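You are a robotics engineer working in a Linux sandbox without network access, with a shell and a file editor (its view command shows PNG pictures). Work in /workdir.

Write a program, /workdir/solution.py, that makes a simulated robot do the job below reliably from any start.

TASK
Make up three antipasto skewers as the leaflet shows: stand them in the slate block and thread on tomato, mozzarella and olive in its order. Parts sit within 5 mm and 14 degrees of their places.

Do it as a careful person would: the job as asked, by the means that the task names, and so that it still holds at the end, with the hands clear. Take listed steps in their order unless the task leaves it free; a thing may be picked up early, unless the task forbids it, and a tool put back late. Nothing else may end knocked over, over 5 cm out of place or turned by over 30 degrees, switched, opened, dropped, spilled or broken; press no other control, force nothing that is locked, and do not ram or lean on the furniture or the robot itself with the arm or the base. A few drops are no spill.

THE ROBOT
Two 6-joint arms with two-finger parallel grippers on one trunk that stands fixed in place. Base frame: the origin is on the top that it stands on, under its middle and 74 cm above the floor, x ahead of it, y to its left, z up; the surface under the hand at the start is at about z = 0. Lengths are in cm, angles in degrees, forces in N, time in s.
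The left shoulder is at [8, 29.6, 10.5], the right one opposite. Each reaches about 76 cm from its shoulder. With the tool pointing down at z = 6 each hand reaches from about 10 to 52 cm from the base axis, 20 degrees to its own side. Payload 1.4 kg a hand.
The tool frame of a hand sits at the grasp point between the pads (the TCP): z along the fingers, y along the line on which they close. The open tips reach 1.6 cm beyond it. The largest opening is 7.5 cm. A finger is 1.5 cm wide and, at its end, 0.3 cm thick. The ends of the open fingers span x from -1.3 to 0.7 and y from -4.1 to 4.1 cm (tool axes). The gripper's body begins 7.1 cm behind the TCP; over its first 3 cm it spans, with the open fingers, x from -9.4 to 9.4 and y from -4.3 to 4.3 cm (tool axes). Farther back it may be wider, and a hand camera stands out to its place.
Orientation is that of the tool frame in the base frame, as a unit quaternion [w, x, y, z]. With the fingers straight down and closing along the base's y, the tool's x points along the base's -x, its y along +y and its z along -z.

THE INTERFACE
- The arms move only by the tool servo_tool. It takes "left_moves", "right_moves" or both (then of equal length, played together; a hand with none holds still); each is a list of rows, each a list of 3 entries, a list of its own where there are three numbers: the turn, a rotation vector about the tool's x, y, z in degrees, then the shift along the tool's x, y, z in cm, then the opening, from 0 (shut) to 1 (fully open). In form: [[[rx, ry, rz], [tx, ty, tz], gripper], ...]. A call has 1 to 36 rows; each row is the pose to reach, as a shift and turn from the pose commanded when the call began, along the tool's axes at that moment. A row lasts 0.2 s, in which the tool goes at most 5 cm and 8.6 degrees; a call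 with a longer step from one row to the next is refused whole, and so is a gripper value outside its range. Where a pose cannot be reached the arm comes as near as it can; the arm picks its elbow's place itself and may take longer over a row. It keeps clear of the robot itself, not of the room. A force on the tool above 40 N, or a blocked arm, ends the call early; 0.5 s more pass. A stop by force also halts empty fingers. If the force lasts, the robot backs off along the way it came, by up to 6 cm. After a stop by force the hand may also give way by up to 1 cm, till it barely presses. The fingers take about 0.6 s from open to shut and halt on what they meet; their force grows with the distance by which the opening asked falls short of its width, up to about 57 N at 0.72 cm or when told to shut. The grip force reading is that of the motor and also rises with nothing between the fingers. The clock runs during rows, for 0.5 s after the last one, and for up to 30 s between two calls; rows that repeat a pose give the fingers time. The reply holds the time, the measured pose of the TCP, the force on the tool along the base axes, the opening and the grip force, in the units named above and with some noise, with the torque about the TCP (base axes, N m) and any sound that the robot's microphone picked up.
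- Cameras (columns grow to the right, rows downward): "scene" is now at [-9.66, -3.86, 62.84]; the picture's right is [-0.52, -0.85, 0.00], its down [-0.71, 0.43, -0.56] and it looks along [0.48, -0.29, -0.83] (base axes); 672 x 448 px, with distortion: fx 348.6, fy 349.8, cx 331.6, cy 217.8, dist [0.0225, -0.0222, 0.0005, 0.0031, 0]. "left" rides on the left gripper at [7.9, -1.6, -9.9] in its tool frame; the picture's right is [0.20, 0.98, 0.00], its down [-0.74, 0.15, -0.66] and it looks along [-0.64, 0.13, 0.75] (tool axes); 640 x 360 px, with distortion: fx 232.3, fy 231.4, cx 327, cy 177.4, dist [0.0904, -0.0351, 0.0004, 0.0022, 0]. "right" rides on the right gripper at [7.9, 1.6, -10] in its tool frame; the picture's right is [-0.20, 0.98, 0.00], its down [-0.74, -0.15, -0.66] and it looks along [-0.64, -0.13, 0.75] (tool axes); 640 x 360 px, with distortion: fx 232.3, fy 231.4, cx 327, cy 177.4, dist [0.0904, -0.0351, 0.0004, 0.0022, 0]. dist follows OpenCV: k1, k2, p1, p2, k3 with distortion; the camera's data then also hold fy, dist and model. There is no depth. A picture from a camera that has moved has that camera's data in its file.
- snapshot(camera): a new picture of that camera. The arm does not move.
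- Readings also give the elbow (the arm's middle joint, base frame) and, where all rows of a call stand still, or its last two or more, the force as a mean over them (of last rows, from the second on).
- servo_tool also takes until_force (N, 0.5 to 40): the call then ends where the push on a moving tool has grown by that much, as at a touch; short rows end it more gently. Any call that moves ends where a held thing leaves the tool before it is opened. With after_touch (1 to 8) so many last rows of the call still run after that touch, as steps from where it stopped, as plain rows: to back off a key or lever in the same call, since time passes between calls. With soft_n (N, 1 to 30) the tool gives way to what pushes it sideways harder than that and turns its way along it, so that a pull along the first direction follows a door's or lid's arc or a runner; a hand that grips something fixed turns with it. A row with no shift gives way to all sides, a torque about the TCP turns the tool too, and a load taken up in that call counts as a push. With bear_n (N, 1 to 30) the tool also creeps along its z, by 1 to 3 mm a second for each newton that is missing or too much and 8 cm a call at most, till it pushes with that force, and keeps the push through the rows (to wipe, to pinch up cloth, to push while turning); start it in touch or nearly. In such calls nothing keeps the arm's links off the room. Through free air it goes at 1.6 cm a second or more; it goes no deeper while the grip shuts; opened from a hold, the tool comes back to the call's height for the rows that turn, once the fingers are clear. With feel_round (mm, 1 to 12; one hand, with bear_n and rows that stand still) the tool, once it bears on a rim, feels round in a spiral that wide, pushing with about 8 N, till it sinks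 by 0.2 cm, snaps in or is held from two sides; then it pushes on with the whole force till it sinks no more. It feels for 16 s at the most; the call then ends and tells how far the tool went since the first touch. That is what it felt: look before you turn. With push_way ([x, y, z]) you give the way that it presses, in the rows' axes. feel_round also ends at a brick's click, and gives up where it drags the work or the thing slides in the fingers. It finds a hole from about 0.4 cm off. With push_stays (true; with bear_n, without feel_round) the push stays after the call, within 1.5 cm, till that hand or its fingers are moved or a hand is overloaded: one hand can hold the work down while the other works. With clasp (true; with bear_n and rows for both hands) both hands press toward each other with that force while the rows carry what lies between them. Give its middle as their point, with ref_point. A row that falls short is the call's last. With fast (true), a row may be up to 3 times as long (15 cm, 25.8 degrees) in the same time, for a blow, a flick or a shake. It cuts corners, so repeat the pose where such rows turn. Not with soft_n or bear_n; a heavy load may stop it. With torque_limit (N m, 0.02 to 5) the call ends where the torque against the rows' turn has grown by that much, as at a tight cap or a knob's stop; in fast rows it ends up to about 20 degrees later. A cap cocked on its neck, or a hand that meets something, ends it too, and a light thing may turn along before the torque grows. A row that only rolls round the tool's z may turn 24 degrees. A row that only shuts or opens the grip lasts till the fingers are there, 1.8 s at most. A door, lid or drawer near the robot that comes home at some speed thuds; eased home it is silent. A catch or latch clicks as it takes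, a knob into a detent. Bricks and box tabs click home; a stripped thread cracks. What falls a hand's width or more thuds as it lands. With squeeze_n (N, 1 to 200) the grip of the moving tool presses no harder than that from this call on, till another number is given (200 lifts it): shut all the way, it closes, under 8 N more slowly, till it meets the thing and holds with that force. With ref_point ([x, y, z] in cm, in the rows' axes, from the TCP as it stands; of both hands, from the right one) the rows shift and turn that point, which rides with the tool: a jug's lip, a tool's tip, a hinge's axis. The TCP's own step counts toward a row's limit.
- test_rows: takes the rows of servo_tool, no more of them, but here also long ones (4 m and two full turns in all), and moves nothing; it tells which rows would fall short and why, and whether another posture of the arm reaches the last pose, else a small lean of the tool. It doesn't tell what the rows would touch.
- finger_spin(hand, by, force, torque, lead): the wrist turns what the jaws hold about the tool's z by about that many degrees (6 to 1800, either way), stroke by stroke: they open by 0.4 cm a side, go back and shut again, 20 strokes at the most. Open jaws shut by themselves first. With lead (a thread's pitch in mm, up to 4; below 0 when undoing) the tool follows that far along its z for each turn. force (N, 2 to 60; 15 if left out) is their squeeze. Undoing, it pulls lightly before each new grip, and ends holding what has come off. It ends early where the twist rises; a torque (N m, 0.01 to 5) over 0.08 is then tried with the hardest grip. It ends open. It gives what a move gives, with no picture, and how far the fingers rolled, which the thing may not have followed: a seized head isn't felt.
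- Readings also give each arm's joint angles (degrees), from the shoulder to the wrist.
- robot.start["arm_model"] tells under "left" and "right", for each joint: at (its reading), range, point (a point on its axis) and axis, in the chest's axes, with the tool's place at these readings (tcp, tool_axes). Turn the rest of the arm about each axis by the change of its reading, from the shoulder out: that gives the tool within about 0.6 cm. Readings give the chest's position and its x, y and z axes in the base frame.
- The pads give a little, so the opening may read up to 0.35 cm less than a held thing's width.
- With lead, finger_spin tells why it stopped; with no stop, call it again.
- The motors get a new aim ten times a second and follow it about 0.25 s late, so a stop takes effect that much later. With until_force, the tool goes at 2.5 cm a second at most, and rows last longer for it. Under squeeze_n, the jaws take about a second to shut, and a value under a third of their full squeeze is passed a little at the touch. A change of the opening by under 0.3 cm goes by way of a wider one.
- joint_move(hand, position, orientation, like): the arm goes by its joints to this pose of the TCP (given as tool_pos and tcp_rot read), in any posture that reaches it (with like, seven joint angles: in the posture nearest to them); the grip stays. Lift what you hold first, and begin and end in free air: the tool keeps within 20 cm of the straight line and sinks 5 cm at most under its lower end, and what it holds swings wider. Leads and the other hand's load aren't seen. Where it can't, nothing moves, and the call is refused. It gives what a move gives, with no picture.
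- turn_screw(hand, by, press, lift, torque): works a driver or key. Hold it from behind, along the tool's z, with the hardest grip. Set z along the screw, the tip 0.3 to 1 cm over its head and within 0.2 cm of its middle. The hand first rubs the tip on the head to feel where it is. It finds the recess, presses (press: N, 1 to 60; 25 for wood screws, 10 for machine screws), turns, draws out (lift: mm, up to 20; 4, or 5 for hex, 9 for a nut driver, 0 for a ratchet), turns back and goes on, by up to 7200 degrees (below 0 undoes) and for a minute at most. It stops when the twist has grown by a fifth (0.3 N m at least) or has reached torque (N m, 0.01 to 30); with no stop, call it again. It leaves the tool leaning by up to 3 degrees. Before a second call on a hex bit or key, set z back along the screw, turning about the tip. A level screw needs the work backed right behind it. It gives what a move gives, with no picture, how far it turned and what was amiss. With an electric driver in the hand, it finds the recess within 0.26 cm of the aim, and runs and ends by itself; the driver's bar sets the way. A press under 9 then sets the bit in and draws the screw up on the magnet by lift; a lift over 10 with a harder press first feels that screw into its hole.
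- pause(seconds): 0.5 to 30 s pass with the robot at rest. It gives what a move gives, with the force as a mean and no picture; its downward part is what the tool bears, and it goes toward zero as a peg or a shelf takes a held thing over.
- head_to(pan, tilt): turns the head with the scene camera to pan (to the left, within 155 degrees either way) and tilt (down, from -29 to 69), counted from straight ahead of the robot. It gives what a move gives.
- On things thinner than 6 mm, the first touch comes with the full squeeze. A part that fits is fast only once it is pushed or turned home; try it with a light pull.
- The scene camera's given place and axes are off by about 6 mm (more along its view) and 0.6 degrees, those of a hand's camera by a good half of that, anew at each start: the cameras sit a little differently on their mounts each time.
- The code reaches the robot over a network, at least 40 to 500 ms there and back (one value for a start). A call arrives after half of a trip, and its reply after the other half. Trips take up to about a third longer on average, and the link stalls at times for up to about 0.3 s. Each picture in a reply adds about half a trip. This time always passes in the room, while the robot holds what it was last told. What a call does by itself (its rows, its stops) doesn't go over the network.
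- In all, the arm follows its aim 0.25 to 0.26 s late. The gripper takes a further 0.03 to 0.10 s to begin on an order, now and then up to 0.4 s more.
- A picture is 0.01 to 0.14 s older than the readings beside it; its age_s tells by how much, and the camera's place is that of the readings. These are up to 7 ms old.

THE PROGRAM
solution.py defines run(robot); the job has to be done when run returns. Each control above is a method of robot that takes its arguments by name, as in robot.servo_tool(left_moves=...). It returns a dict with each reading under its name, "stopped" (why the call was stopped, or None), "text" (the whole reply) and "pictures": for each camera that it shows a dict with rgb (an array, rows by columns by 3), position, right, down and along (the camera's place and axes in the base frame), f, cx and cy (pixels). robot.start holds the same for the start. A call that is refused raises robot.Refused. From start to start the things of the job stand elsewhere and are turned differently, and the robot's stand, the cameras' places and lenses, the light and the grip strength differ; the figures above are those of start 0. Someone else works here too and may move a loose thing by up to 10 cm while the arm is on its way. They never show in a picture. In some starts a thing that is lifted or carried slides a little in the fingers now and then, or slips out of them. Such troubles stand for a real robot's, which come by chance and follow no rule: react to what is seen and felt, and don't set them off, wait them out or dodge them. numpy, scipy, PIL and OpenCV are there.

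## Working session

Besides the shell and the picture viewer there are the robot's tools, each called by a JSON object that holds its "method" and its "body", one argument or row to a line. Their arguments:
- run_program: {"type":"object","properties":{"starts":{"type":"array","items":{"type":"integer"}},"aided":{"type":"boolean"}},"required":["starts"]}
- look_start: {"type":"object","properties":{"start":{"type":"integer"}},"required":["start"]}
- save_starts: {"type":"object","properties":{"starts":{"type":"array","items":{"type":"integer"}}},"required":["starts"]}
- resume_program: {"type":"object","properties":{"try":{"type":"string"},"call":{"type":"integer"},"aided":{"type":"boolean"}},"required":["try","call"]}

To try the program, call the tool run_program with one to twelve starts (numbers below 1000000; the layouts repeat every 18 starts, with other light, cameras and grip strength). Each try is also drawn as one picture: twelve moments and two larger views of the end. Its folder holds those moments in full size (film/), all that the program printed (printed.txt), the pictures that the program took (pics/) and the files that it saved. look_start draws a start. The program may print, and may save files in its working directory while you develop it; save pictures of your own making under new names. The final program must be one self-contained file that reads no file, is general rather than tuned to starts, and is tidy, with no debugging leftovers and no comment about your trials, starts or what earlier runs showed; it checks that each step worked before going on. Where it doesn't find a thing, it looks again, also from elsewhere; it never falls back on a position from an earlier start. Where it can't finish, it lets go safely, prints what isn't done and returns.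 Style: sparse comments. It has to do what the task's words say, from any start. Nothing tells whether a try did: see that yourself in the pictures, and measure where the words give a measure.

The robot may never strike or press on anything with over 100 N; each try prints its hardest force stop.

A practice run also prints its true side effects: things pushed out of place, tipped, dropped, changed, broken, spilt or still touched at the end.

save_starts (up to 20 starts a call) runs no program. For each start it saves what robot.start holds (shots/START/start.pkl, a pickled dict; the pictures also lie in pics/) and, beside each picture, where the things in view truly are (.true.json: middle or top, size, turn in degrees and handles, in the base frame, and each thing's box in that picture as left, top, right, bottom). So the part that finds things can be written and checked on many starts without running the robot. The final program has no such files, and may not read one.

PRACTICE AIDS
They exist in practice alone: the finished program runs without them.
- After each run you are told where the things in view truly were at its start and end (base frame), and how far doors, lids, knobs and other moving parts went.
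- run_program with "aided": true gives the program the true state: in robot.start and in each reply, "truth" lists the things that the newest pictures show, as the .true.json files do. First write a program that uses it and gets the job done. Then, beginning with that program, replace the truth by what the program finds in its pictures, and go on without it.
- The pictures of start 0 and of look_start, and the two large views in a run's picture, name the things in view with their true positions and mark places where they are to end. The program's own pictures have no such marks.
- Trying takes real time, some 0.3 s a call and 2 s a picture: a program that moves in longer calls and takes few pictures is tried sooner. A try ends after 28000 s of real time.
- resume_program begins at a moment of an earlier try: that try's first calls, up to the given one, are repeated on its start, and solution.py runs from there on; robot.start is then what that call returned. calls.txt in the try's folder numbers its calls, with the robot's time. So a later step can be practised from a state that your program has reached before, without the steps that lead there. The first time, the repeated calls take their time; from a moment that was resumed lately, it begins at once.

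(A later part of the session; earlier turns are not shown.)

View /workdir/runs/054_start323/film.png

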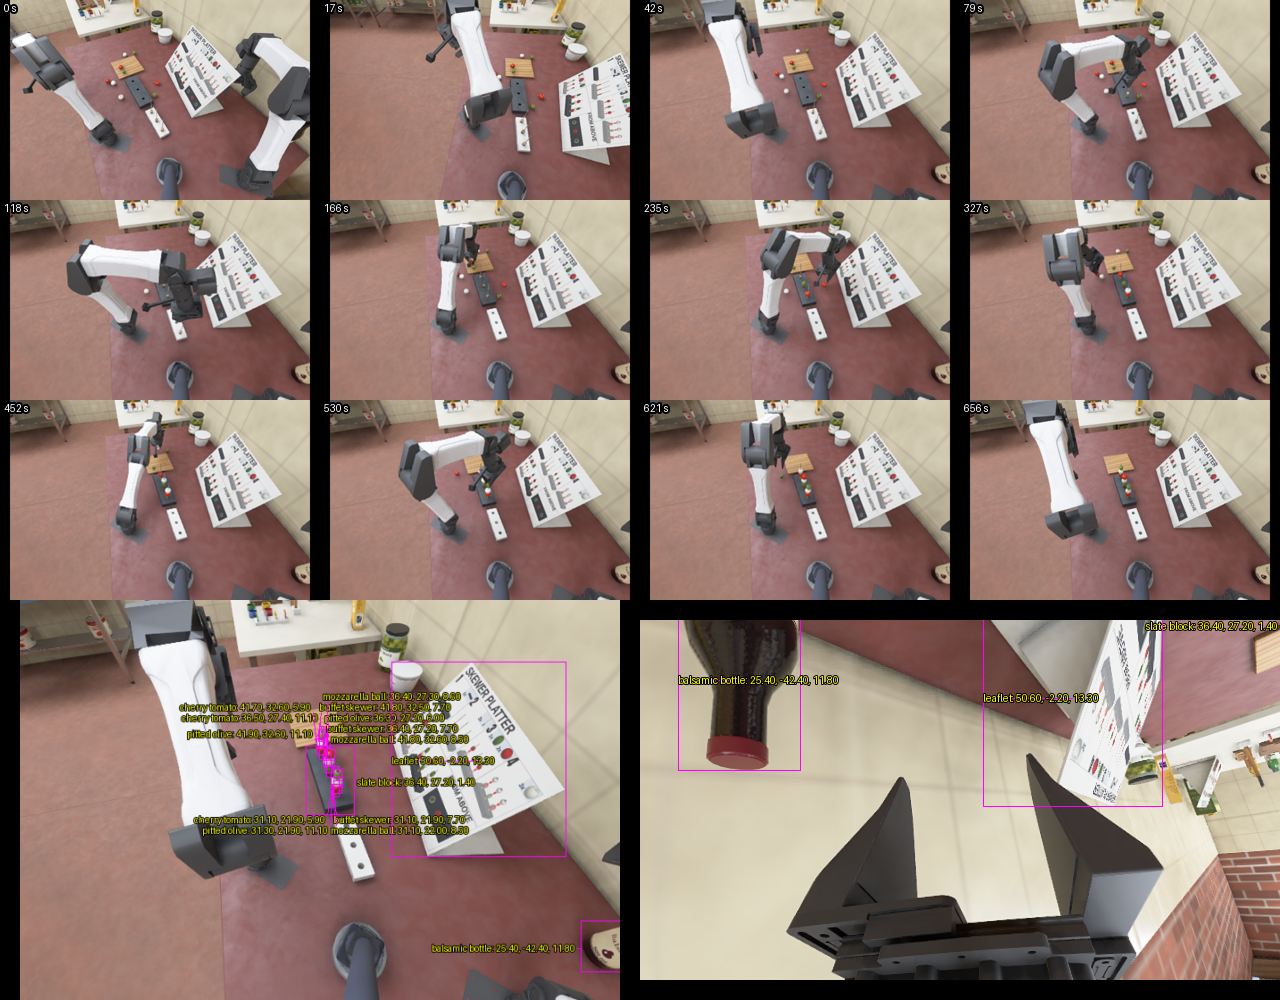

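```bash
cd /workdir && cmp solution.py bak/final054.py && echo same && wc -l solution.py && ls && cat solution.py
```

```text
same
1944 solution.py
__pycache__
bak
dev
dev_bak1
out.txt
pics
runs
shots
solution.py
start0
tmp
"""Stands three skewers in the slate block and threads tomato, mozzarella and olive on them.

The head camera maps the table. The hand camera, located by the slate's outline, guides every
grasp and insertion, since the arm's own readings are some millimetres and degrees off.
Lengths are in cm, angles in degrees.
"""
import contextlib
import copy
import itertools

import cv2
import numpy as np
from scipy import ndimage
from scipy.optimize import least_squares
from scipy.spatial.transform import Rotation

UP = np.array([0.0, 0.0, 1.0])
DOWN = np.diag([-1.0, 1.0, -1.0])


def norm(v):
    return np.linalg.norm(v, axis=-1)


def unit(v):
    v = np.asarray(v, float)
    return v / np.maximum(norm(v), 1e-9)[..., None]


def wrap(a, period=360.0):
    return (a + period / 2) % period - period / 2


def heading(v):
    return np.degrees(np.arctan2(v[..., 1], v[..., 0]))


def angle(a, b):
    return np.degrees(np.arccos(np.clip(np.sum(unit(a) * unit(b), -1), -1, 1)))


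def about(axis, a):
    a = np.radians(np.asarray(a, float))
    M = np.zeros(a.shape + (3, 3))
    i, j = (axis + 1) % 3, (axis + 2) % 3
    M[..., axis, axis] = 1
    M[..., i, i] = M[..., j, j] = np.cos(a)
    M[..., j, i] = np.sin(a)
    M[..., i, j] = -np.sin(a)
    return M


def turn(v):
    return cv2.Rodrigues(np.radians(np.asarray(v, float)))[0]


def turn_of(R):
    return np.degrees(Rotation.from_matrix(R).as_rotvec())


def swing(a, b):
    """The shortest rotation that takes direction a to direction b."""
    return turn(unit(np.cross(a, b)) * angle(a, b))


def attitude(yaw, pitch):
    """Fingers down, leaning by pitch toward the heading yaw, away from the hand camera."""
    return about(2, yaw) @ about(1, -np.asarray(pitch, float)) @ DOWN


def across(axis):
    a = unit(np.cross(axis, UP if abs(axis[2]) < 0.9 else [1.0, 0.0, 0.0]))
    return a, np.cross(axis, a)


def ring(centre, radius, n, axis=UP):
    """Points on a circle and their tangents."""
    a, b = across(axis)
    t = np.linspace(0, 2 * np.pi, n, endpoint=False)[:, None]
    return centre + radius * (np.cos(t) * a + np.sin(t) * b), np.cos(t) * b - np.sin(t) * a


def line(a, b, n):
    a, b = np.asarray(a, float), np.asarray(b, float)
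    t = ((np.arange(n) + 0.5) / n)[:, None]
    return a + t * (b - a), np.tile(unit(b - a), (n, 1))


def grid(*values):
    return (g.ravel() for g in np.meshgrid(*values))


def joined(parts):
    return tuple(np.concatenate(p) for p in zip(*parts))


class Pose:
    def __init__(self, p, R):
        self.p, self.R = np.array(p, float), np.array(R, float)

    @staticmethod
    def flat(x, y, yaw):
        return Pose([x, y, 0.0], about(2, yaw))

    def __call__(self, points):
        return np.asarray(points, float) @ self.R.T + self.p

    def __matmul__(self, other):
        return Pose(self(other.p), self.R @ other.R)

    def local(self, points):
        return (np.asarray(points, float) - self.p) @ self.R

    def inv(self):
        return Pose(-self.p @ self.R, self.R.T)

    def shifted(self, by):
        return Pose(self.p + by, self.R)

    def nudged(self, x):
        return Pose(self.p + x[:3], turn(x[3:6]) @ self.R)

    def plan(self):
        return np.array([self.p[0], self.p[1], heading(self.R[:, 0])])


# ---------------------------------------------------------------- pictures

class View:
    def __init__(self, pic):
        self.rgb = np.asarray(pic["rgb"], np.float32)
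        self.smooth = cv2.GaussianBlur(400 * (self.rgb / 255) ** 2.2, (0, 0), 0.7)
        self.size = np.array(self.rgb.shape[1::-1])
        self.f = np.array([pic["f"], pic.get("fy", pic["f"])])
        self.centre = np.array([pic["cx"], pic["cy"]])
        self.dist = np.array(pic.get("dist", np.zeros(5)), float)
        u, _, vt = np.linalg.svd(np.array([pic["right"], pic["down"], pic["along"]], float).T)
        self.pose = Pose(pic["position"], u @ vt)
        self.hidden = np.zeros(self.rgb.shape[:2], np.uint8)
        self.colour, self.sides, self.weight = np.zeros(3), None, 0.5
        self.classify()

    def classify(self):
        """Sorts pixels by colour, with greys and the table as white balance and exposure."""
        log = np.log(cv2.GaussianBlur(self.rgb, (0, 0), 0.8) + 8)
        rg, gb, light = log[..., 0] - log[..., 1], log[..., 1] - log[..., 2], log.max(2)
        grey = (np.abs(rg - 0.03) < 0.15) & (np.abs(gb - 0.02) < 0.12) & (light > 4.0)
        table = (rg > 0.26) & (rg < 0.75) & (gb < 0.19)
        if grey.sum() > 500:
            rg = rg - np.median(rg[grey])
        if table.sum() > 500:
            gb = gb - np.median(gb[table]) + 0.03
        light = light - np.median(light[table] if table.sum() > 500 else light)
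        plain = (rg < 0.17) & (gb < 0.22)
        self.is_ = {
            "tomato": (rg > 0.72) & (rg + 0.5 * light + 0.5 * gb > 0.95),
            "olive": (rg < 0.06) & (gb > 0.42),
            "mozzarella": plain & (light > -0.1),
            "skewer": (rg > 0.05) & (rg < 0.65) & (gb > 0.2),
            "white": plain & (gb < 0.15) & (light > 0.1),
            "slate": plain & (light < 0.1),
            "wood": (rg > 0.08) & (rg < 0.45) & (gb > 0.2) & (light > 0.1),
            "table": (rg > 0.2) & (rg < 0.8) & (gb < 0.2),
        }
        self.may_be = {"tomato": rg > 0.68, "olive": (rg < 0.12) & (gb > 0.25), "skewer": self.is_["skewer"],
                       "mozzarella": (rg < 0.25) & (gb < 0.3) & (light > -0.5)}

    def at(self, pose):
        view = copy.copy(self)
        view.pose = pose
        return view

    def unmasked(self):
        view = copy.copy(self)
        view.hidden = np.zeros_like(self.hidden)
        return view

    def seeking(self, kind, uv):
        """A copy that favours the rim of a thing of this kind, seen at these pixels, over its shading."""
        view = copy.copy(self)
        view.sides = self.may_be[kind].astype(np.float32), self.is_[kind].astype(np.float32)
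        if kind != "skewer":
            view.colour = unit(np.median(unit(self.sample(uv)), 0))
        return view

    def without(self, rods=(), hulls=()):
        """A copy in which these rods (end, end, radius) and convex bodies count as hidden."""
        view = copy.copy(self)
        view.hidden = self.hidden.copy()
        for a, b, r in rods:
            ends = np.array([a, b])
            local = self.pose.local(ends)
            if np.all(local[:, 2] > r + 0.5) and angle(local, UP).min() < 70:
                view.hide(np.concatenate([ring(c, r, 10, unit(c - self.pose.p))[0] for c in ends]), 1)
        for points in hulls:
            view.hide(points, 3)
        return view

    def share(self, uv, *colours):
        """How many of these pixels, as far as they are shown, have one of the colours."""
        uv = uv[self.shows(uv, 0)].round().astype(int)
        return np.any([self.is_[c][uv[:, 1], uv[:, 0]] for c in colours], 0).sum() / max(len(uv), 1)

    def project(self, points):
        q = self.pose.local(points)
        z = np.maximum(q[..., 2], 0.05)
        x, y = q[..., 0] / z, q[..., 1] / z
        r2 = np.minimum(x * x + y * y, 2.6)
        k1, k2, p1, p2, k3 = self.dist
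        g = 1 + r2 * (k1 + r2 * (k2 + r2 * k3))
        xc, yc = np.clip(x, -2, 2), np.clip(y, -2, 2)
        u = x * g + 2 * p1 * xc * yc + p2 * (r2 + 2 * xc * xc)
        v = y * g + p1 * (r2 + 2 * yc * yc) + 2 * p2 * xc * yc
        return np.stack([u, v], -1) * self.f + self.centre

    def ray(self, uv):
        uv = np.asarray(uv, float)
        n = cv2.undistortPoints(((uv - self.centre) / self.f).reshape(-1, 1, 2), np.eye(3), self.dist)
        d = np.c_[n.reshape(-1, 2), np.ones(len(n))] @ self.pose.R.T
        return unit(d).reshape(uv.shape[:-1] + (3,))

    def on_level(self, uv, z):
        d = self.ray(uv)
        return self.pose.p + d * (z - self.pose.p[2]) / np.minimum(d[..., 2:], -1e-3)

    def sample(self, uv, image=None):
        image = self.smooth if image is None else image
        uv = np.asarray(uv, np.float32)
        flat = np.clip(uv.reshape(-1, 2), -9, 2000)
        pad = np.zeros((-len(flat) % 512, 2), np.float32)
        spots = np.concatenate([flat, pad]).reshape(-1, 512, 2)
        out = cv2.remap(image, spots, None, cv2.INTER_LINEAR, borderMode=cv2.BORDER_REPLICATE)
        return out.reshape((-1,) + image.shape[2:])[:len(flat)].reshape(uv.shape[:-1] + image.shape[2:])

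    def shows(self, uv, border=3):
        inside = np.all((uv > border) & (uv < self.size - 1 - border), -1)
        return inside & (self.sample(uv, self.hidden) == 0)

    def hide(self, points, grow=0):
        points = np.asarray(points, float)
        points = points[self.pose.local(points)[:, 2] > 0.5]
        if len(points) < 2:
            return
        hull = cv2.convexHull(np.clip(self.project(points), -3000, 3000).round().astype(np.int32))
        cv2.fillConvexPoly(self.hidden, hull, 255)
        if grow:
            cv2.polylines(self.hidden, [hull], True, 255, 2 * grow + 1)

    def outline(self, points, tangents):
        uv = self.project(points)
        t = unit(self.project(points + 0.01 * tangents) - uv)
        return uv, np.stack([t[:, 1], -t[:, 0]], -1)


def find_edges(view, uv, normal, reach):
    """Offset along each normal to the colour edge next to it, and that edge's strength."""
    t = np.arange(-reach - 1.0, reach + 5.01, 0.5)
    n = 4 * reach + 1
    along = normal[:, ::-1] * [1, -1]
    spots = uv[:, None] + t[:, None] * normal[:, None]
    profile = sum(view.sample(spots + s * along[:, None]) for s in (-0.8, 0, 0.8)) / 3
    food = view.colour.any()
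    if food:
        profile = 400 * (profile / 400) ** 0.8
    change = profile[:, 2:] - profile[:, :-2]
    # Before a background of another hue, a change of brightness alone may be only shading.
    other_hue = np.clip(norm(np.cross(unit(profile[:, n + 2:n + 4].mean(1)), view.colour)) / 0.15 - 0.8, 0, 1)
    change -= 0.6 * (other_hue[:, None] * (change @ view.colour))[..., None] * view.colour
    slope = norm(change) / (profile[:, 1:-1].mean((1, 2))[:, None] + 8) * (1.25 if food else 1)
    peaks = slope[:, 1:-1] * ((slope[:, 1:-1] >= slope[:, :-2]) & (slope[:, 1:-1] >= slope[:, 2:]))
    if food:
        peaks = np.maximum(peaks - 0.8 * ndimage.grey_opening(slope, (1, 13))[:, 1:-1], 0)
    t, spots, strength = t[2:n + 2], spots[:, 2:n + 2], peaks[:, :n]
    if view.sides:
        depths = ((1.5, 1), (2.5, 1), (4, 0.8), (6, 0.6))[:4 if food else 2]
        inner = np.max([w * view.sample(spots - s * normal[:, None], view.sides[0]) for s, w in depths], 0)
        outer = view.sample(spots + 2.5 * normal[:, None], view.sides[1])
        strength = strength * (0.15 + 0.85 * inner) * (1 - 0.9 * outer)
    score = strength * np.exp(-0.5 * (t / reach) ** 2)
    if food:
        score /= np.hypot(1, np.max([peaks[:, j:j + n] for j in range(2, 9)], 0) / 0.15)
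    k, rows = score.argmax(1), np.arange(len(uv))
    a, b, c = (slope[rows, k + j] for j in range(3))
    return t[k] + 0.25 * np.clip((a - c) / np.minimum(a - 2 * b + c, -1e-9), -1, 1), strength[rows, k]


class Fit:
    """Moves the parameters x till outline(x), pixels and normals, lies on edges in the view.

    The prior has the given mean and spread, a covariance or a list of deviations."""

    def __init__(self, view, outline, mean, spread, reaches=(6, 4, 3, 2, 2), start=None):
        mean, spread = np.array(mean, float), np.array(spread, float)
        self.cov = spread if spread.ndim == 2 else np.diag(spread ** 2)
        prior = np.linalg.inv(self.cov)
        self.x = x = np.array(mean if start is None else start, float)
        self.seen = self.count = self.share = self.merit = self.surprise = 0
        for reach in reaches:
            uv, normal = outline(x)
            seen = view.shows(uv)
            if seen.sum() < 6:
                return
            J = np.stack([np.sum((outline(x + 1e-3 * e)[0] - uv) * normal, 1) / 1e-3
                          for e in np.eye(len(x))], 1)[seen]
            offset, strength = find_edges(view, uv[seen], normal[seen], reach)
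            trust = np.clip(strength / 0.04 - 0.6, 0, 1)
            step = np.zeros(len(x))
            for scale in np.geomspace(reach, max(reach / 5, 0.5), 5):
                w = trust / (1 + ((offset - J @ step) / scale) ** 2) ** 2 / 0.4 ** 2
                H = J.T @ (w[:, None] * J) + prior
                step = np.linalg.solve(H, J.T @ (w * offset) + prior @ (mean - x))
            x += step
        self.seen, self.count = int(seen.sum()), int(np.sum((np.abs(offset - J @ step) < 0.9) & (trust > 0.3)))
        self.share = self.count / self.seen
        self.merit = self.count * self.share
        self.cov = np.linalg.inv(H)
        self.surprise = float(np.sqrt((x - mean) @ prior @ (x - mean)))


def block_edges(size, eye, step=0.5):
    """Visible edges of a box that stands on the origin, seen from eye."""
    half = np.array(size[:2]) / 2
    corners = half * np.array([[1, 1], [-1, 1], [-1, -1], [1, -1]])
    parts = []
    for a, b in zip(corners, np.roll(corners, -1, 0)):
        n = round(norm(b - a) / step)
        facing = np.dot(eye[:2] - a, unit(a + b)) / max(eye[2], 1.0)
        if not 0 < facing < 0.15:
            parts.append(line([*a, size[2]], [*b, size[2]], n))
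        if facing > 0.15:
            parts.append(line([*a, 0], [*b, 0], n // 2))
    return joined(parts)


def box_corners(lo, hi):
    return np.array(list(itertools.product(*zip(lo, hi))), float)


# ---------------------------------------------------------------- the things and how to find them

SLATE, HOLDER, BOARD = (23.0, 8.0, 2.7), (16.0, 5.0, 2.2), (18.0, 18.0, 1.2)
BLOCKS = {"slate": SLATE, "holder": HOLDER, "board": BOARD}
COLOURS = {"slate": "slate", "holder": "white", "board": "wood"}
SLATE_HOLES, HOLDER_HOLES, HOLE_RADIUS = (-7.5, 0.0, 7.5), (-5.5, 0.0, 5.5), 0.745
SLATE_FLOOR, HOLDER_FLOOR = 1.0, 0.6
HANDLE_RADIUS, FOOT_RADIUS, HANDLE_LENGTH, SKEWER_LENGTH = 0.7, 0.62, 3.5, 13.4
LEAFLET_FACE = np.array([[-21, -9.65, 0], [21, -9.65, 0], [21, 5.4, 26.4], [-21, 5.4, 26.4]])
LEAFLET_FOOT = np.array([[-21, -9.65, 0], [21, -9.65, 0], [21, 9.65, 0], [-21, 9.65, 0]])

# Spheroids with cut ends: radius, half axis along the bore, half height.
SHAPES = {"tomato": (1.53, 1.44, 1.29), "mozzarella": (1.495, 1.465, 1.25), "olive": (1.145, 1.6, 1.345)}

# The leaflet's steps 3 to 5: what goes on each skewer along the slate, lowest layer first.
LAYERS = (("tomato", "olive", "tomato"),
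          ("mozzarella", "mozzarella", "mozzarella"),
          ("olive", "tomato", "olive"))

CELL = 0.5
GRID = np.stack(np.meshgrid(np.arange(-35, 100, CELL), np.arange(-90, 90, CELL), indexing="ij"), -1)


def colour_map(views, colour, level):
    """Seen from above: 1 where the views show a block of this colour and height, -1 where not, else 0."""
    top, foot = (np.dstack([GRID, np.full(GRID.shape[:2], z)]) for z in (level, 0.3))
< truncated lines 379-1644 >
...fresh=False):
        """Looks at the held thing and corrects where it sits in the hand."""
        self.feel()
        view = self.look()
        tool, seen, kind, looks = self.arm.tool(), self.in_hand(), self.held.kind, self.held.looks
        # Food stands out before the fingers, which hide only a part of its outline.
        whole, shown = (view, 1.0) if kind == "skewer" else (view.unmasked(), 0.8)
        if fresh:
            new, fit = seen.fitted(whole, 0.2, 1.5, 0.1, depth=0.2, pivot=tool(PAD))
        else:
            new, fit = seen.fitted(whole, 0.1, 0.5, 0.05, pivot=tool(PAD), reaches=(4, 3, 2, 2))
        sight = unit(seen.point - view.pose.p)
        depth = (new.point - seen.point) @ sight
        new.point -= sight * depth * looks / (looks + 1)
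        if fit.share < 0.8 * shown:
            other, trial = self.slid(whole, seen)
            if trial.merit > 1.4 * fit.merit and (kind != "skewer" or trial.share > 0.84):
                new, fit, looks = other, trial, -1
        if fit.share > 0.55 * shown:
            self.hold(new.seen_from(tool))
            self.held.looks = looks + 1
        return view

    def slid(self, view, seen):
        """The best fit of the held thing from other places between the pads."""
        tool = self.arm.tool()
        if seen.kind == "skewer":
            starts = [Piece(seen.kind, tool(PAD) + M @ (seen.along(s) - tool(PAD)), M @ seen.axis)
                      for s in np.arange(-4, 2.1, 0.6) for M in (turn(a * tool.R[:, 1]) for a in range(-16, 17, 4))]
        else:
            starts = [Piece(seen.kind, tool(PAD + [x, 0, z]), seen.axis)
                      for x, z in zip(*grid(np.linspace(-1.4, 1.4, 8), np.linspace(-1.2, 1.2, 7)))]
        fits = [start.fitted(view, 0.15, 1.5, 0.2, pivot=tool(PAD), reaches=(5, 3, 2, 2)) for start in starts]
        # A shift along the line of sight hardly shows on round food, so it needs more proof.
        for new, fit in fits if seen.kind != "skewer" else ():
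            fit.merit -= 5 * ((new.point - seen.point) @ unit(seen.point - view.pose.p)) ** 2
        return max(fits, key=lambda f: f[1].merit - f[1].surprise)

    def pick(self, piece, R):
        arm, kind = self.arm, piece.kind
        arm.opening, rise = opening_for(kind), 0.0
        piece.tried.append(R)
        self.mover.travel(arm.solve(self.grasp_point(piece) - R @ PAD - 7 * R[:, 2], R))
        for back, spread in ((2.5, 0.4), (0, 0.25)):
            before = heading(piece.axis)
            rise = self.track(self.look(stock=True), piece, spread, rise)
            if rise is None:
                raise self.lost(piece)
            if abs(piece.axis[2]) < 0.5:
                R = about(2, wrap(heading(piece.axis) - before, 180)) @ R
            if self.grasp_room(piece, R[None], slack=3)[0] < -0.3:
                raise Setback(f"something is in the way of the {kind}")
            goal = self.grasp_point(piece) + rise * UP - R @ PAD - back * R[:, 2]
            stopped = arm.straight(goal - arm.tool().p) if back else arm.settle(Pose(goal, R), within=0.12, tries=3)
            if stopped:
                raise Setback(f"the hand was stopped before the {kind}: {stopped}")
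        arm.grip(0, squeeze_n=200 if kind == "skewer" else 10)
        self.hold(piece.seen_from(arm.tool().shifted(-rise * UP)))
        self.feel()
        self.table.pieces.remove(piece)
        if kind != "skewer":
            self.cleared.append(np.r_[piece.point[:2], self.table.level(piece.point)])
            for gap in [(piece.point - p.point) * [1, 1, 0] for p in self.table.pieces if p.kind == "skewer"]:
                if norm(gap) < 3.4:
                    arm.straight(unit(gap) * (3.6 - norm(gap)) + 0.2 * UP, 0.5)
        arm.straight((5.5 if kind == "skewer" else 4) * UP, 0.8)
        self.regard(fresh=True)

    def align(self, R, seat, height, within, offset=0):
        """Settles the held thing, upright, at this height over its seat."""
        arm = self.arm
        for k in range(7):
            axis = R @ self.held.axis
            upright = swing(axis, UP * np.sign(axis[2])) @ R
            pose = Pose(seat.at(height) + offset - upright @ self.held.point, upright)
            if self.rooms(pose.p, pose.R, arm.width + 0.1, self.table.standing(seat.at(0)))[0] < 0.2:
                raise Setback(f"the {self.held.kind} sits badly in the hand")
            if norm(pose(self.held.point) - self.in_hand().point) > 2.5 or angle(upright[:, 2], arm.tool().R[:, 2]) > 6:
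                self.mover.travel(arm.reach(pose.p + 2 * UP, pose.R))
            arm.settle(pose, self.held.point, within * 0.7)
            view = self.regard()
            if view.sighted[seat.block] is False and k > 0:
                raise Setback(f"the {seat.block} does not show where it was")
            miss = self.in_hand().point - seat.at(height) - offset
            if view.sighted[seat.block] is not False and norm(miss[:2]) < within + 0.015 * k and abs(miss[2]) < 0.4:
                return
        raise Setback(f"the {self.held.kind} could not be lined up")

    def let_go(self, away):
        arm = self.arm
        arm.sync()
        arm.grip(opening_for(self.held.kind))
        self.hold(None)
        arm.straight(away)

    def put_down(self):
        arm = self.arm
        pose = self.parking()
        self.mover.travel(arm.solve(pose.p + 4 * UP, pose.R))
        self.look(stock=True)
        self.regard()
        arm.settle(pose.shifted(1.4 * UP), within=0.3, tries=1)
        self.feel()
        arm.straight(-1.7 * UP, 0.3, until_force=5)
        self.feel()
        piece = self.in_hand()
        piece.axis, piece.doubt, piece.sightings = resting(piece.kind, piece.axis), 1.0, 1
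        self.let_go(5 * UP)
        self.table.pieces.append(piece)
        self.parked.append(piece.point)

    def put_back(self):
        """Stands the held skewer in a free hole of the holder."""
        seat = max(free_holes(self.table, "holder"), key=lambda s: self.deliveries(s, lean_of(self.held.axis))[1].max())
        self.stand(seat)
        self.table.pieces.append(seat.piece())

    def stand(self, seat):
        arm, R, top = self.arm, self.delivery(seat), BLOCKS[seat.block][2]
        for offset in 0.15 * PROBES:
            self.align(R, seat, top + 0.55, 0.05, offset)
            arm.straight(-2.5 * UP, 0.3, until_force=7)
            self.feel()
            view = self.look()
            if self.is_there(view, seat.piece(), 0.8):
                return self.let_go(-7 * arm.tool().R[:, 2])
            self.touched(view, top)
        raise Setback("the skewer would not go into its hole")

    def touched(self, view, height):
        """Corrects the held thing's distance from the camera by a touch at a known height, and backs off."""
        seen, looks = self.in_hand(), self.held.looks
        sight = unit(seen.point - view.pose.p)
        if abs(height - seen.point[2]) < 0.7:
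            seen.point += sight * 0.8 * (seen.point[2] - height)
            self.hold(seen.seen_from(self.arm.tool()))
            self.held.looks = looks + 10
        self.arm.sync()
        self.arm.straight(2.5 * UP, 0.8)
        self.regard()

    def thread(self, seat):
        arm, kind, R = self.arm, seat.kind, self.delivery(seat)
        touch = PIN_TIP + SHAPES[kind][2]
        for _ in range(2):
            self.align(R, seat, touch + 0.7, 0.08)
            arm.straight(-2.8 * UP, 0.3, until_force=6)
            view = self.regard()
            if self.in_hand().point[2] < touch - 1.3:
                arm.sync()
                arm.straight((seat.release_height() - self.in_hand().point[2]) * UP, 0.5, until_force=6)
                return self.let_go(-7 * arm.tool().R[:, 2])
            self.touched(view, touch)
        raise Setback(f"the {kind} would not go onto the pin")

    def search(self, kind):
        """Looks for a kind of food with the head, and then with the hand round the slate."""
        table = self.table
        for by, pan in itertools.product((50, -50), (0, 45, -45)):
            if not table.loose(kind):
                table.take_stock(self.swing_aside(by, pan), 125)
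        for x, y in itertools.product((0, -18, 18), (10, -10, 24, -24)):
            if not table.loose(kind):
                with contextlib.suppress(Setback):
                    self.view_from(table.pose("slate")([x, y, 1.5]), 30, 0, 30)

    def seek_skewer(self):
        """Looks for a dropped skewer that stands on its foot near a free hole, or again in the holder."""
        table = self.table
        for block, side in itertools.product(("slate", "holder"), (40, -40)):
            with contextlib.suppress(Setback):
                view = self.view_from(table.pose(block).p + 3 * UP, 25, side, 50, stock=False)
                for seat in free_holes(table, block):
                    standing = Piece("skewer", seat.at(BLOCKS[block][2]))
                    clear = table.unhidden(view, standing)
                    seen, fit = standing.fitted(clear, [0.6, 0.6, 0.01], reaches=(9, 6, 4, 3, 2))
                    if fit.count > 30 and fit.share > 0.75 and view.share(seen.pixels(view, 0.5), "skewer") > 0.5:
                        return table.pieces.append(seen)
                    if block == "holder" and self.is_there(view, seat.piece(), 0.6):
                        return table.pieces.append(seat.piece())

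    def merit(self, piece, seat):
        """How handy a piece is for a seat; one that is in the way on the slate goes first."""
        return (max(self.direct_grasps(piece, seat)[1].max(), -1) + 3 * (self.table.ground(piece) == SLATE[2])
                - 2 * piece.failures - 3 * (piece.sightings == 0))

    def fetch(self, seat):
        """Takes up the handiest piece for a seat, after moving it if it lies badly."""
        kind = seat.kind
        for _ in range(4):
            if kind != "skewer":
                self.search(kind)
            if not self.table.loose(kind):
                raise Missing(f"no {kind} was found")
            piece = max(self.table.loose(kind), key=lambda p: self.merit(p, seat))
            piece.failures += 1
            known = kind == "skewer" or self.examine(piece)
            R = self.grasp(piece, *self.direct_grasps(piece, seat)) if known else None
            if R is not None:
                return self.pick(piece, R)
            R = self.grasp(piece, *self.moving_grasps(piece))
            if R is None:
                raise Setback(f"there is no room to grasp the {kind}")
            self.pick(piece, R)
            self.put_down()
        raise Setback(f"the {kind} could not be taken well")

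    def regroup(self, again):
        """After a setback: lifts the hand clear, looks things over and lets go of what it holds,
        though of a skewer only if it has failed with that again."""
        arm, table = self.arm, self.table
        arm.sync()
        with contextlib.suppress(Setback):
            if self.held:
                self.feel()
        if not self.held:
            arm.grip(max(arm.width + 1, 3.5))
        arm.straight(np.clip(22 - arm.tool().p[2], 1, 12) * UP)
        if not self.held:
            for by in (50, -50):
                table.take_stock(self.swing_aside(by), 125)
        with contextlib.suppress(Setback):
            self.view_from(table.pose("slate").p, 34, 0, 37)
        if self.held:
            self.regard()
            if self.held.kind != "skewer":
                self.put_down()
            elif again:
                self.put_back()
        elif sum(p.kind == "skewer" for p in table.pieces) < len(SLATE_HOLES):
            self.seek_skewer()

    def seated(self, seat):
        """Whether the piece has come to its seat, seen from here or else from other sides."""
        piece = seat.piece()
        self.table.pieces.append(piece)
        for side in (None, 0, 60, -60):
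            with contextlib.suppress(Setback):
                middle = piece.along(2 * (piece.kind == "skewer"))
                view = self.look() if side is None else self.view_from(middle, 24, side, 57, stock=False)
                if self.is_there(view, piece, 0.6):
                    return True
        self.table.pieces.remove(piece)
        return False

    def place(self, seat):
        offered, trouble = False, None
        self.parked.clear()
        for attempt in range(10):
            try:
                if trouble:
                    self.regroup(again=attempt % 2 == 0)
                if offered and not self.held and self.seated(seat):
                    return
                if not self.held:
                    self.fetch(seat)
                offered = True
                if seat.kind == "skewer":
                    self.stand(seat)
                else:
                    self.thread(seat)
                if self.seated(seat):
                    return
                raise Setback(f"the {seat.kind} did not stay in its place")
            except self.troubles as why:
                if isinstance(why, Missing) and isinstance(trouble, Missing):
                    raise
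                trouble = why
        raise trouble

    def inspect(self):
        """The threaded pieces that no last look shows in their place."""
        unseen = [p for p in self.table.pieces if p.on == "slate" and p.kind != "skewer"]
        for side in (0, 50, -50, 90, -90):
            if unseen:
                with contextlib.suppress(Setback):
                    view = self.view_from(self.table.pose("slate").p + 8 * UP, 27, side, 62, stock=False)
                    for piece in list(unseen):
                        if self.table.unhidden(view, piece).share(piece.pixels(view, 0.6), piece.kind) > 0.5:
                            unseen.remove(piece)
        return unseen

    def withdraw(self):
        """Sets down what is held and folds the arm away."""
        for release in (self.put_back, self.put_down, lambda: self.let_go(5 * UP)):
            with contextlib.suppress(*self.troubles):
                if self.held and (self.held.kind == "skewer" or release != self.put_back):
                    release()
        for by in (-50, 50, 0):
            with contextlib.suppress(*self.troubles):
                self.swing_aside(by)
                return

    def run(self):
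        seats = recipe(self.table)
        try:
            self.survey()
            self.calibrate()
            while seats:
                self.place(seats[0])
                del seats[0]
            unseen = self.inspect()
            if unseen:
                raise Setback("the last look did not show in place: " + ", ".join(p.kind for p in unseen))
            print("All three skewers are made up.")
        except self.troubles as why:
            print("Not done:", why)
            for seat in seats:
                print(f"  still missing: {seat.kind} at hole {SLATE_HOLES.index(seat.spot[0]) + 1}")
        if self.mover:
            self.withdraw()


def run(robot):
    Job(robot).run()
```

{"method": "run_program", "body": {
  "starts": [289,296,299,300,301,303,304]
}}

```text
start 289: the program ran to its end; ended at 562 s after 357 calls; force stops 0; side effects: none; picture: runs/055_start289/film.png
truly, at the start (base frame, cm): cherry tomato middle [43.7, 7.2, 1.3], turned -178.0 degrees; mozzarella ball middle [18.9, 3.1, 2.5], turned -138.0 degrees; pitted olive middle [38.0, -15.9, 1.4], turned -58.0 degrees; buffet skewer middle [26.5, -48.0, 7.3], turned -90.0 degrees; mozzarella ball middle [17.4, 16.0, 1.3], turned -111.0 degrees; cherry tomato middle [37.0, 14.9, 1.3], turned -90.0 degrees; buffet skewer middle [26.5, -53.5, 7.3], turned -90.0 degrees; cherry tomato middle [43.2, 2.4, 1.3], turned 93.0 degrees; mozzarella ball middle [17.9, -11.0, 1.3], turned -95.0 degrees; pitted olive middle [29.6, 6.2, 2.6], turned -113.0 degrees; leaflet middle [54.4, -22.4, 13.3], turned -90.0 degrees; slate block middle [26.5, -25.0, 1.4], turned -90.0 degrees; green olives jar middle [69.5, 30.0, 8.0], turned -83.0 degrees; mozzarella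 tub middle [68.7, 15.0, 3.8], turned -99.0 degrees; beech board middle [21.3, 2.2, 0.6], turned -94.0 degrees
truly, at the end (base frame, cm): buffet skewer middle [26.5, -32.5, 7.7], turned -64.0 degrees; cherry tomato middle [26.4, -32.5, 5.9], turned 119.0 degrees; mozzarella ball middle [26.6, -32.5, 8.5], turned 148.0 degrees; pitted olive middle [26.7, -32.5, 11.1], turned -59.0 degrees; buffet skewer middle [26.5, -25.0, 7.7], turned -35.0 degrees; pitted olive middle [26.5, -17.4, 11.1], turned 115.0 degrees; mozzarella ball middle [26.6, -24.9, 8.6], turned -174.0 degrees; cherry tomato middle [26.5, -25.0, 11.1], turned -132.0 degrees; buffet skewer middle [26.6, -17.5, 7.7], turned -9.0 degrees; cherry tomato middle [26.5, -17.5, 5.9], turned 84.0 degrees; mozzarella ball middle [26.5, -17.4, 8.5], turned -123.0 degrees; pitted olive middle [26.4, -25.0, 6.0], turned -156.0 degrees; slate block middle [26.5, -25.0, 1.4], turned -90.0 degrees; beech board middle [21.3, 2.2, 0.6], turned -94.0 degrees; leaflet middle [54.4, -22.4, 13.3], turned -90.0 degrees
All three skewers are made up.

start 296: the program ran to its end; ended at 728 s after 403 calls; force stops 0; side effects: none; picture: runs/055_start296/film.png
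truly, at the start (base frame, cm): cherry tomato middle [42.4, -16.3, 1.3], turned -103.0 degrees; mozzarella ball middle [14.5, -7.2, 2.5], turned 116.0 degrees; pitted olive middle [38.9, -10.7, 1.4], turned 51.0 degrees; pitted olive middle [17.7, -25.6, 1.4], turned -49.0 degrees; mozzarella ball middle [38.3, -3.9, 1.3], turned -123.0 degrees; cherry tomato middle [16.5, -14.7, 2.5], turned 6.0 degrees; buffet skewer middle [56.6, -47.4, 7.3], turned -45.0 degrees; cherry tomato middle [28.0, 4.8, 1.3], turned 155.0 degrees; mozzarella ball middle [16.5, 4.7, 1.3], turned 83.0 degrees; pitted olive middle [24.0, -28.4, 1.4], turned 152.0 degrees; mozzarella tub middle [38.0, 30.9, 3.8], turned -54.0 degrees; slate block middle [36.4, -27.2, 1.4], turned -45.0 degrees; green olives jar middle [27.9, 42.1, 8.0], turned -38.0 degrees; beech board middle [22.4, -8.5, 0.6], turned -50.0 degrees; leaflet middle [69.2, -13.0, 13.3], turned -26.0 degrees
truly, at the end (base frame, cm): buffet skewer middle [41.8, -32.5, 7.7], turned -37.0 degrees; cherry tomato middle [31.1, -21.9, 5.9], turned -96.0 degrees; mozzarella ball middle [31.0, -21.8, 8.5], turned 65.0 degrees; pitted olive middle [36.4, -27.2, 6.0], turned 28.0 degrees; buffet skewer middle [36.4, -27.2, 7.7], turned -24.0 degrees; pitted olive middle [31.1, -21.7, 11.1], turned 40.0 degrees; mozzarella ball middle [41.9, -32.4, 8.5], turned -163.0 degrees; cherry tomato middle [36.3, -27.2, 11.1], turned -25.0 degrees; buffet skewer middle [31.1, -21.9, 7.7], turned -8.0 degrees; cherry tomato middle [41.6, -32.4, 5.9], turned 94.0 degrees; mozzarella ball middle [36.5, -27.2, 8.6], turned 16.0 degrees; pitted olive middle [41.8, -32.5, 11.1], turned 163.0 degrees; green olives jar middle [27.9, 42.1, 8.0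], turned -38.0 degrees; mozzarella tub middle [38.0, 30.9, 3.8], turned -54.0 degrees; slate block middle [36.4, -27.2, 1.4], turned -45.0 degrees
All three skewers are made up.

start 299: the program ran to its end; ended at 553 s after 378 calls; force stops 0; side effects: none; picture: runs/055_start299/film.png
truly, at the start (base frame, cm): buffet skewer middle [45.3, -36.1, 7.3], turned -45.0 degrees; cherry tomato middle [19.2, -25.5, 1.3], turned 134.0 degrees; mozzarella ball middle [8.1, 4.7, 1.3], turned -6.0 degrees; pitted olive middle [25.8, -32.9, 1.4], turned -31.0 degrees; pitted olive middle [24.4, 0.9, 2.6], turned -179.0 degrees; mozzarella ball middle [12.9, -19.2, 1.3], turned 107.0 degrees; cherry tomato middle [27.7, 7.2, 1.3], turned -134.0 degrees; buffet skewer middle [53.0, -43.8, 7.3], turned -45.0 degrees; cherry tomato middle [32.3, -11.2, 1.3], turned -25.0 degrees; mozzarella ball middle [37.8, -15.3, 1.3], turned -51.0 degrees; pitted olive middle [39.0, -8.2, 1.4], turned 48.0 degrees; mozzarella tub middle [34.4, 34.4, 3.8], turned -54.0 degrees; slate block middle [32.9, -23.7, 1.4], turned -45.0 degrees; green olives jar middle [24.4, 45.6, 8.0], turned -38.0 degrees; leaflet middle [58.2, -7.3, 13.3], turned -41.0 degrees; beech board middle [18.9, -4.4, 0.6], turned -53.0 degrees
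truly, at the end (base frame, cm): buffet skewer middle [38.2, -29.0, 7.7], turned -36.0 degrees; cherry tomato middle [33.0, -23.6, 11.1], turned 170.0 degrees; mozzarella ball middle [27.7, -18.3, 8.5], turned -154.0 degrees; pitted olive middle [27.7, -18.3, 11.1], turned 26.0 degrees; buffet skewer middle [32.9, -23.7, 7.7], turned -19.0 degrees; pitted olive middle [38.4, -29.0, 11.1], turned 120.0 degrees; mozzarella ball middle [32.9, -23.6, 8.6], turned 101.0 degrees; cherry tomato middle [27.6, -18.3, 5.9], turned -166.0 degrees; buffet skewer middle [27.5, -18.4, 7.7], turned 1.0 degrees; cherry tomato middle [38.3, -28.9, 5.9], turned -61.0 degrees; mozzarella ball middle [38.3, -28.9, 8.5], turned -95.0 degrees; pitted olive middle [32.9, -23.6, 6.0], turned 31.0 degrees; green olives jar middle [24.4, 45.6, 8.0], turned -38.0 degrees; mozzarella tub middle [34.4, 34.4, 3.8], turned -54.0 degrees; slate block middle [32.9, -23.7, 1.4], turned -45.0 degrees; beech board middle [18.9, -4.4, 0.6], turned -53.0 degrees
All three skewers are made up.

start 300: the program ran to its end; ended at 635 s after 432 calls; force stops 0; side effects: none; picture: runs/055_start300/film.png
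truly, at the start (base frame, cm): cherry tomato middle [41.1, -7.0, 1.3], turned 27.0 degrees; mozzarella ball middle [26.7, -30.5, 1.3], turned -131.0 degrees; pitted olive middle [34.7, -4.3, 1.4], turned -1.0 degrees; pitted olive middle [16.4, 2.3, 1.4], turned 177.0 degrees; mozzarella ball middle [10.3, -0.8, 1.3], turned -110.0 degrees; cherry tomato middle [18.8, -26.6, 1.3], turned -130.0 degrees; buffet skewer middle [56.6, -47.4, 7.3], turned -45.0 degrees; cherry tomato middle [9.6, -11.8, 1.4], turned 87.0 degrees; mozzarella ball middle [31.7, 1.4, 1.3], turned -136.0 degrees; pitted olive middle [49.6, -35.2, 1.4], turned -84.0 degrees; slate block middle [36.4, -27.2, 1.4], turned -45.0 degrees; mozzarella tub middle [38.0, 30.9, 3.8], turned -54.0 degrees; green olives jar middle [27.9, 42.1, 8.0], turned -38.0 degrees; beech board middle [21.2, -8.5, 0.6], turned -45.0 degrees; leaflet middle [65.8, -9.1, 13.3], turned -48.0 degrees
truly, at the end (base frame, cm): buffet skewer middle [41.7, -32.5, 7.7], turned -36.0 degrees; cherry tomato middle [41.8, -32.4, 5.9], turned -10.0 degrees; mozzarella ball middle [36.5, -27.1, 8.6], turned -102.0 degrees; pitted olive middle [36.5, -27.2, 6.0], turned -48.0 degrees; buffet skewer middle [36.5, -27.2, 7.7], turned -23.0 degrees; pitted olive middle [41.9, -32.5, 11.1], turned 62.0 degrees; mozzarella ball middle [31.1, -21.9, 8.5], turned 95.0 degrees; cherry tomato middle [36.3, -27.1, 11.1], turned -101.0 degrees; buffet skewer middle [31.1, -21.9, 7.7], turned -6.0 degrees; cherry tomato middle [31.2, -21.9, 5.9], turned 54.0 degrees; mozzarella ball middle [41.9, -32.5, 8.5], turned 158.0 degrees; pitted olive middle [31.2, -21.8, 11.1], turned -119.0 degrees; green olives jar middle [27.9, 42.1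, 8.0], turned -38.0 degrees; mozzarella tub middle [38.0, 30.9, 3.8], turned -54.0 degrees; slate block middle [36.4, -27.2, 1.4], turned -45.0 degrees; beech board middle [21.2, -8.5, 0.6], turned -45.0 degrees
All three skewers are made up.

start 301: the program ran to its end; ended at 561 s after 352 calls; force stops 0; side effects: none; picture: runs/055_start301/film.png
truly, at the start (base frame, cm): cherry tomato middle [24.3, -25.9, 1.3], turned -159.0 degrees; mozzarella ball middle [14.3, 2.1, 1.3], turned 160.0 degrees; pitted olive middle [38.5, -16.1, 1.4], turned -56.0 degrees; buffet skewer middle [52.7, -43.5, 7.3], turned -45.0 degrees; pitted olive middle [37.7, -42.2, 1.4], turned 86.0 degrees; mozzarella ball middle [7.2, -2.0, 1.3], turned -65.0 degrees; cherry tomato middle [34.8, -12.0, 1.3], turned 12.0 degrees; buffet skewer middle [56.6, -47.4, 7.3], turned -45.0 degrees; cherry tomato middle [32.5, 0.8, 1.3], turned 116.0 degrees; mozzarella ball middle [32.7, -33.2, 1.3], turned -130.0 degrees; pitted olive middle [8.3, -10.9, 1.4], turned 147.0 degrees; slate block middle [36.4, -27.2, 1.4], turned -45.0 degrees; mozzarella tub middle [38.0, 30.9, 3.8], turned -54.0 degrees; green olives jar middle [27.9, 42.1, 8.0], turned -38.0 degrees; leaflet middle [56.5, 1.8, 13.3], turned -62.0 degrees; beech board middle [21.2, -8.5, 0.6], turned -45.0 degrees
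truly, at the end (base frame, cm): buffet skewer middle [36.4, -27.2, 7.7], turned -28.0 degrees; cherry tomato middle [36.6, -27.2, 11.1], turned 155.0 degrees; mozzarella ball middle [41.8, -32.5, 8.5], turned 80.0 degrees; pitted olive middle [36.5, -27.1, 6.0], turned -72.0 degrees; buffet skewer middle [41.7, -32.5, 7.7], turned -33.0 degrees; pitted olive middle [41.8, -32.6, 11.1], turned 106.0 degrees; mozzarella ball middle [31.3, -21.9, 8.5], turned 155.0 degrees; cherry tomato middle [31.2, -21.9, 5.9], turned -5.0 degrees; buffet skewer middle [31.1, -21.9, 7.7], turned -9.0 degrees; cherry tomato middle [41.7, -32.6, 5.9], turned 63.0 degrees; mozzarella ball middle [36.6, -27.2, 8.6], turned -169.0 degrees; pitted olive middle [31.3, -21.9, 11.1], turned 112.0 degrees; green olives jar middle [27.9, 42.1, 8.0], turned -38.0 degrees; mozzarella tub middle [38.0, 30.9, 3.8], turned -54.0 degrees; slate block middle [36.4, -27.2, 1.4], turned -45.0 degrees; beech board middle [21.2, -8.5, 0.6], turned -45.0 degrees
All three skewers are made up.

start 303: the program ran to its end; ended at 536 s after 339 calls; force stops 0; side effects: none; picture: runs/055_start303/film.png
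truly, at the start (base frame, cm): buffet skewer middle [48.8, -39.6, 7.3], turned -45.0 degrees; cherry tomato middle [23.7, -27.9, 1.3], turned 140.0 degrees; mozzarella ball middle [49.6, -24.0, 1.3], turned 112.0 degrees; pitted olive middle [10.3, 0.8, 1.4], turned -70.0 degrees; buffet skewer middle [52.7, -43.5, 7.3], turned -45.0 degrees; pitted olive middle [15.1, -20.0, 1.4], turned 103.0 degrees; mozzarella ball middle [19.7, -1.6, 2.5], turned 124.0 degrees; cherry tomato middle [24.0, 4.2, 1.3], turned 42.0 degrees; buffet skewer middle [56.6, -47.4, 7.3], turned -45.0 degrees; cherry tomato middle [34.7, -2.1, 1.3], turned 87.0 degrees; mozzarella ball middle [30.4, -8.4, 2.5], turned -88.0 degrees; pitted olive middle [52.5, -32.2, 1.4], turned 108.0 degrees; mozzarella tub middle [38.0, 30.9, 3.8], turned -54.0 degrees; green olives jar middle [27.9, 42.1, 8.0], turned -38.0 degrees; slate block middle [36.4, -27.2, 1.4], turned -45.0 degrees; beech board middle [22.3, -9.3, 0.6], turned -46.0 degrees
truly, at the end (base frame, cm): buffet skewer middle [41.8, -32.5, 7.7], turned -36.0 degrees; cherry tomato middle [36.4, -27.3, 11.1], turned 169.0 degrees; mozzarella ball middle [31.3, -21.8, 8.5], turned 131.0 degrees; pitted olive middle [41.7, -32.6, 11.1], turned 174.0 degrees; buffet skewer middle [36.4, -27.2, 7.7], turned -24.0 degrees; pitted olive middle [31.2, -21.7, 11.1], turned 114.0 degrees; mozzarella ball middle [36.6, -27.2, 8.6], turned 65.0 degrees; cherry tomato middle [31.3, -21.9, 5.9], turned -4.0 degrees; buffet skewer middle [31.1, -21.9, 7.7], turned -6.0 degrees; cherry tomato middle [41.9, -32.5, 5.9], turned 38.0 degrees; mozzarella ball middle [41.8, -32.5, 8.5], turned -133.0 degrees; pitted olive middle [36.5, -27.2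, 6.0], turned 124.0 degrees; green olives jar middle [27.9, 42.1, 8.0], turned -38.0 degrees; mozzarella tub middle [38.0, 30.9, 3.8], turned -54.0 degrees; slate block middle [36.4, -27.2, 1.4], turned -45.0 degrees; beech board middle [22.3, -9.4, 0.6], turned -46.0 degrees
All three skewers are made up.

start 304: the program ran to its end; ended at 539 s after 369 calls; force stops 0; side effects: none; picture: runs/055_start304/film.png
truly, at the start (base frame, cm): cherry tomato middle [33.6, 7.9, 2.5], turned -99.0 degrees; mozzarella ball middle [35.5, -12.9, 1.3], turned 30.0 degrees; pitted olive middle [40.8, 12.5, 1.4], turned -35.0 degrees; pitted olive middle [35.3, -39.5, 1.4], turned -130.0 degrees; mozzarella ball middle [42.4, 7.5, 1.3], turned 102.0 degrees; cherry tomato middle [26.9, 11.5, 1.3], turned -38.0 degrees; buffet skewer middle [26.5, -53.5, 7.3], turned -90.0 degrees; cherry tomato middle [15.6, -3.7, 1.3], turned -161.0 degrees; mozzarella ball middle [37.0, -19.8, 1.3], turned -140.0 degrees; pitted olive middle [32.9, 0.3, 2.6], turned 24.0 degrees; leaflet middle [55.3, -31.0, 13.3], turned -92.0 degrees; slate block middle [26.5, -25.0, 1.4], turned -90.0 degrees; green olives jar middle [69.5, 30.0, 8.0], turned -83.0 degrees; beech board middle [29.0, -1.0, 0.6], turned -90.0 degrees; mozzarella tub middle [68.7, 15.0, 3.8], turned -99.0 degrees
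truly, at the end (base frame, cm): buffet skewer middle [26.5, -32.5, 7.7], turned -64.0 degrees; cherry tomato middle [26.4, -17.4, 5.9], turned -122.0 degrees; mozzarella ball middle [26.6, -17.4, 8.5], turned -19.0 degrees; pitted olive middle [26.6, -17.4, 11.1], turned -54.0 degrees; buffet skewer middle [26.5, -25.0, 7.7], turned -36.0 degrees; pitted olive middle [26.5, -32.4, 11.1], turned -126.0 degrees; mozzarella ball middle [26.6, -32.5, 8.5], turned 52.0 degrees; cherry tomato middle [26.6, -32.4, 5.9], turned -108.0 degrees; buffet skewer middle [26.5, -17.5, 7.7], turned -8.0 degrees; cherry tomato middle [26.6, -24.9, 11.1], turned 143.0 degrees; mozzarella ball middle [26.6, -25.0, 8.6], turned -104.0 degrees; pitted olive middle [26.5, -25.0, 6.0], turned -23.0 degrees; slate block middle [26.5, -25.0, 1.4], turned -90.0 degrees; beech board middle [29.0, -1.0, 0.6], turned -90.0 degrees; leaflet middle [55.3, -31.0, 13.3], turned -92.0 degrees
All three skewers are made up.
```

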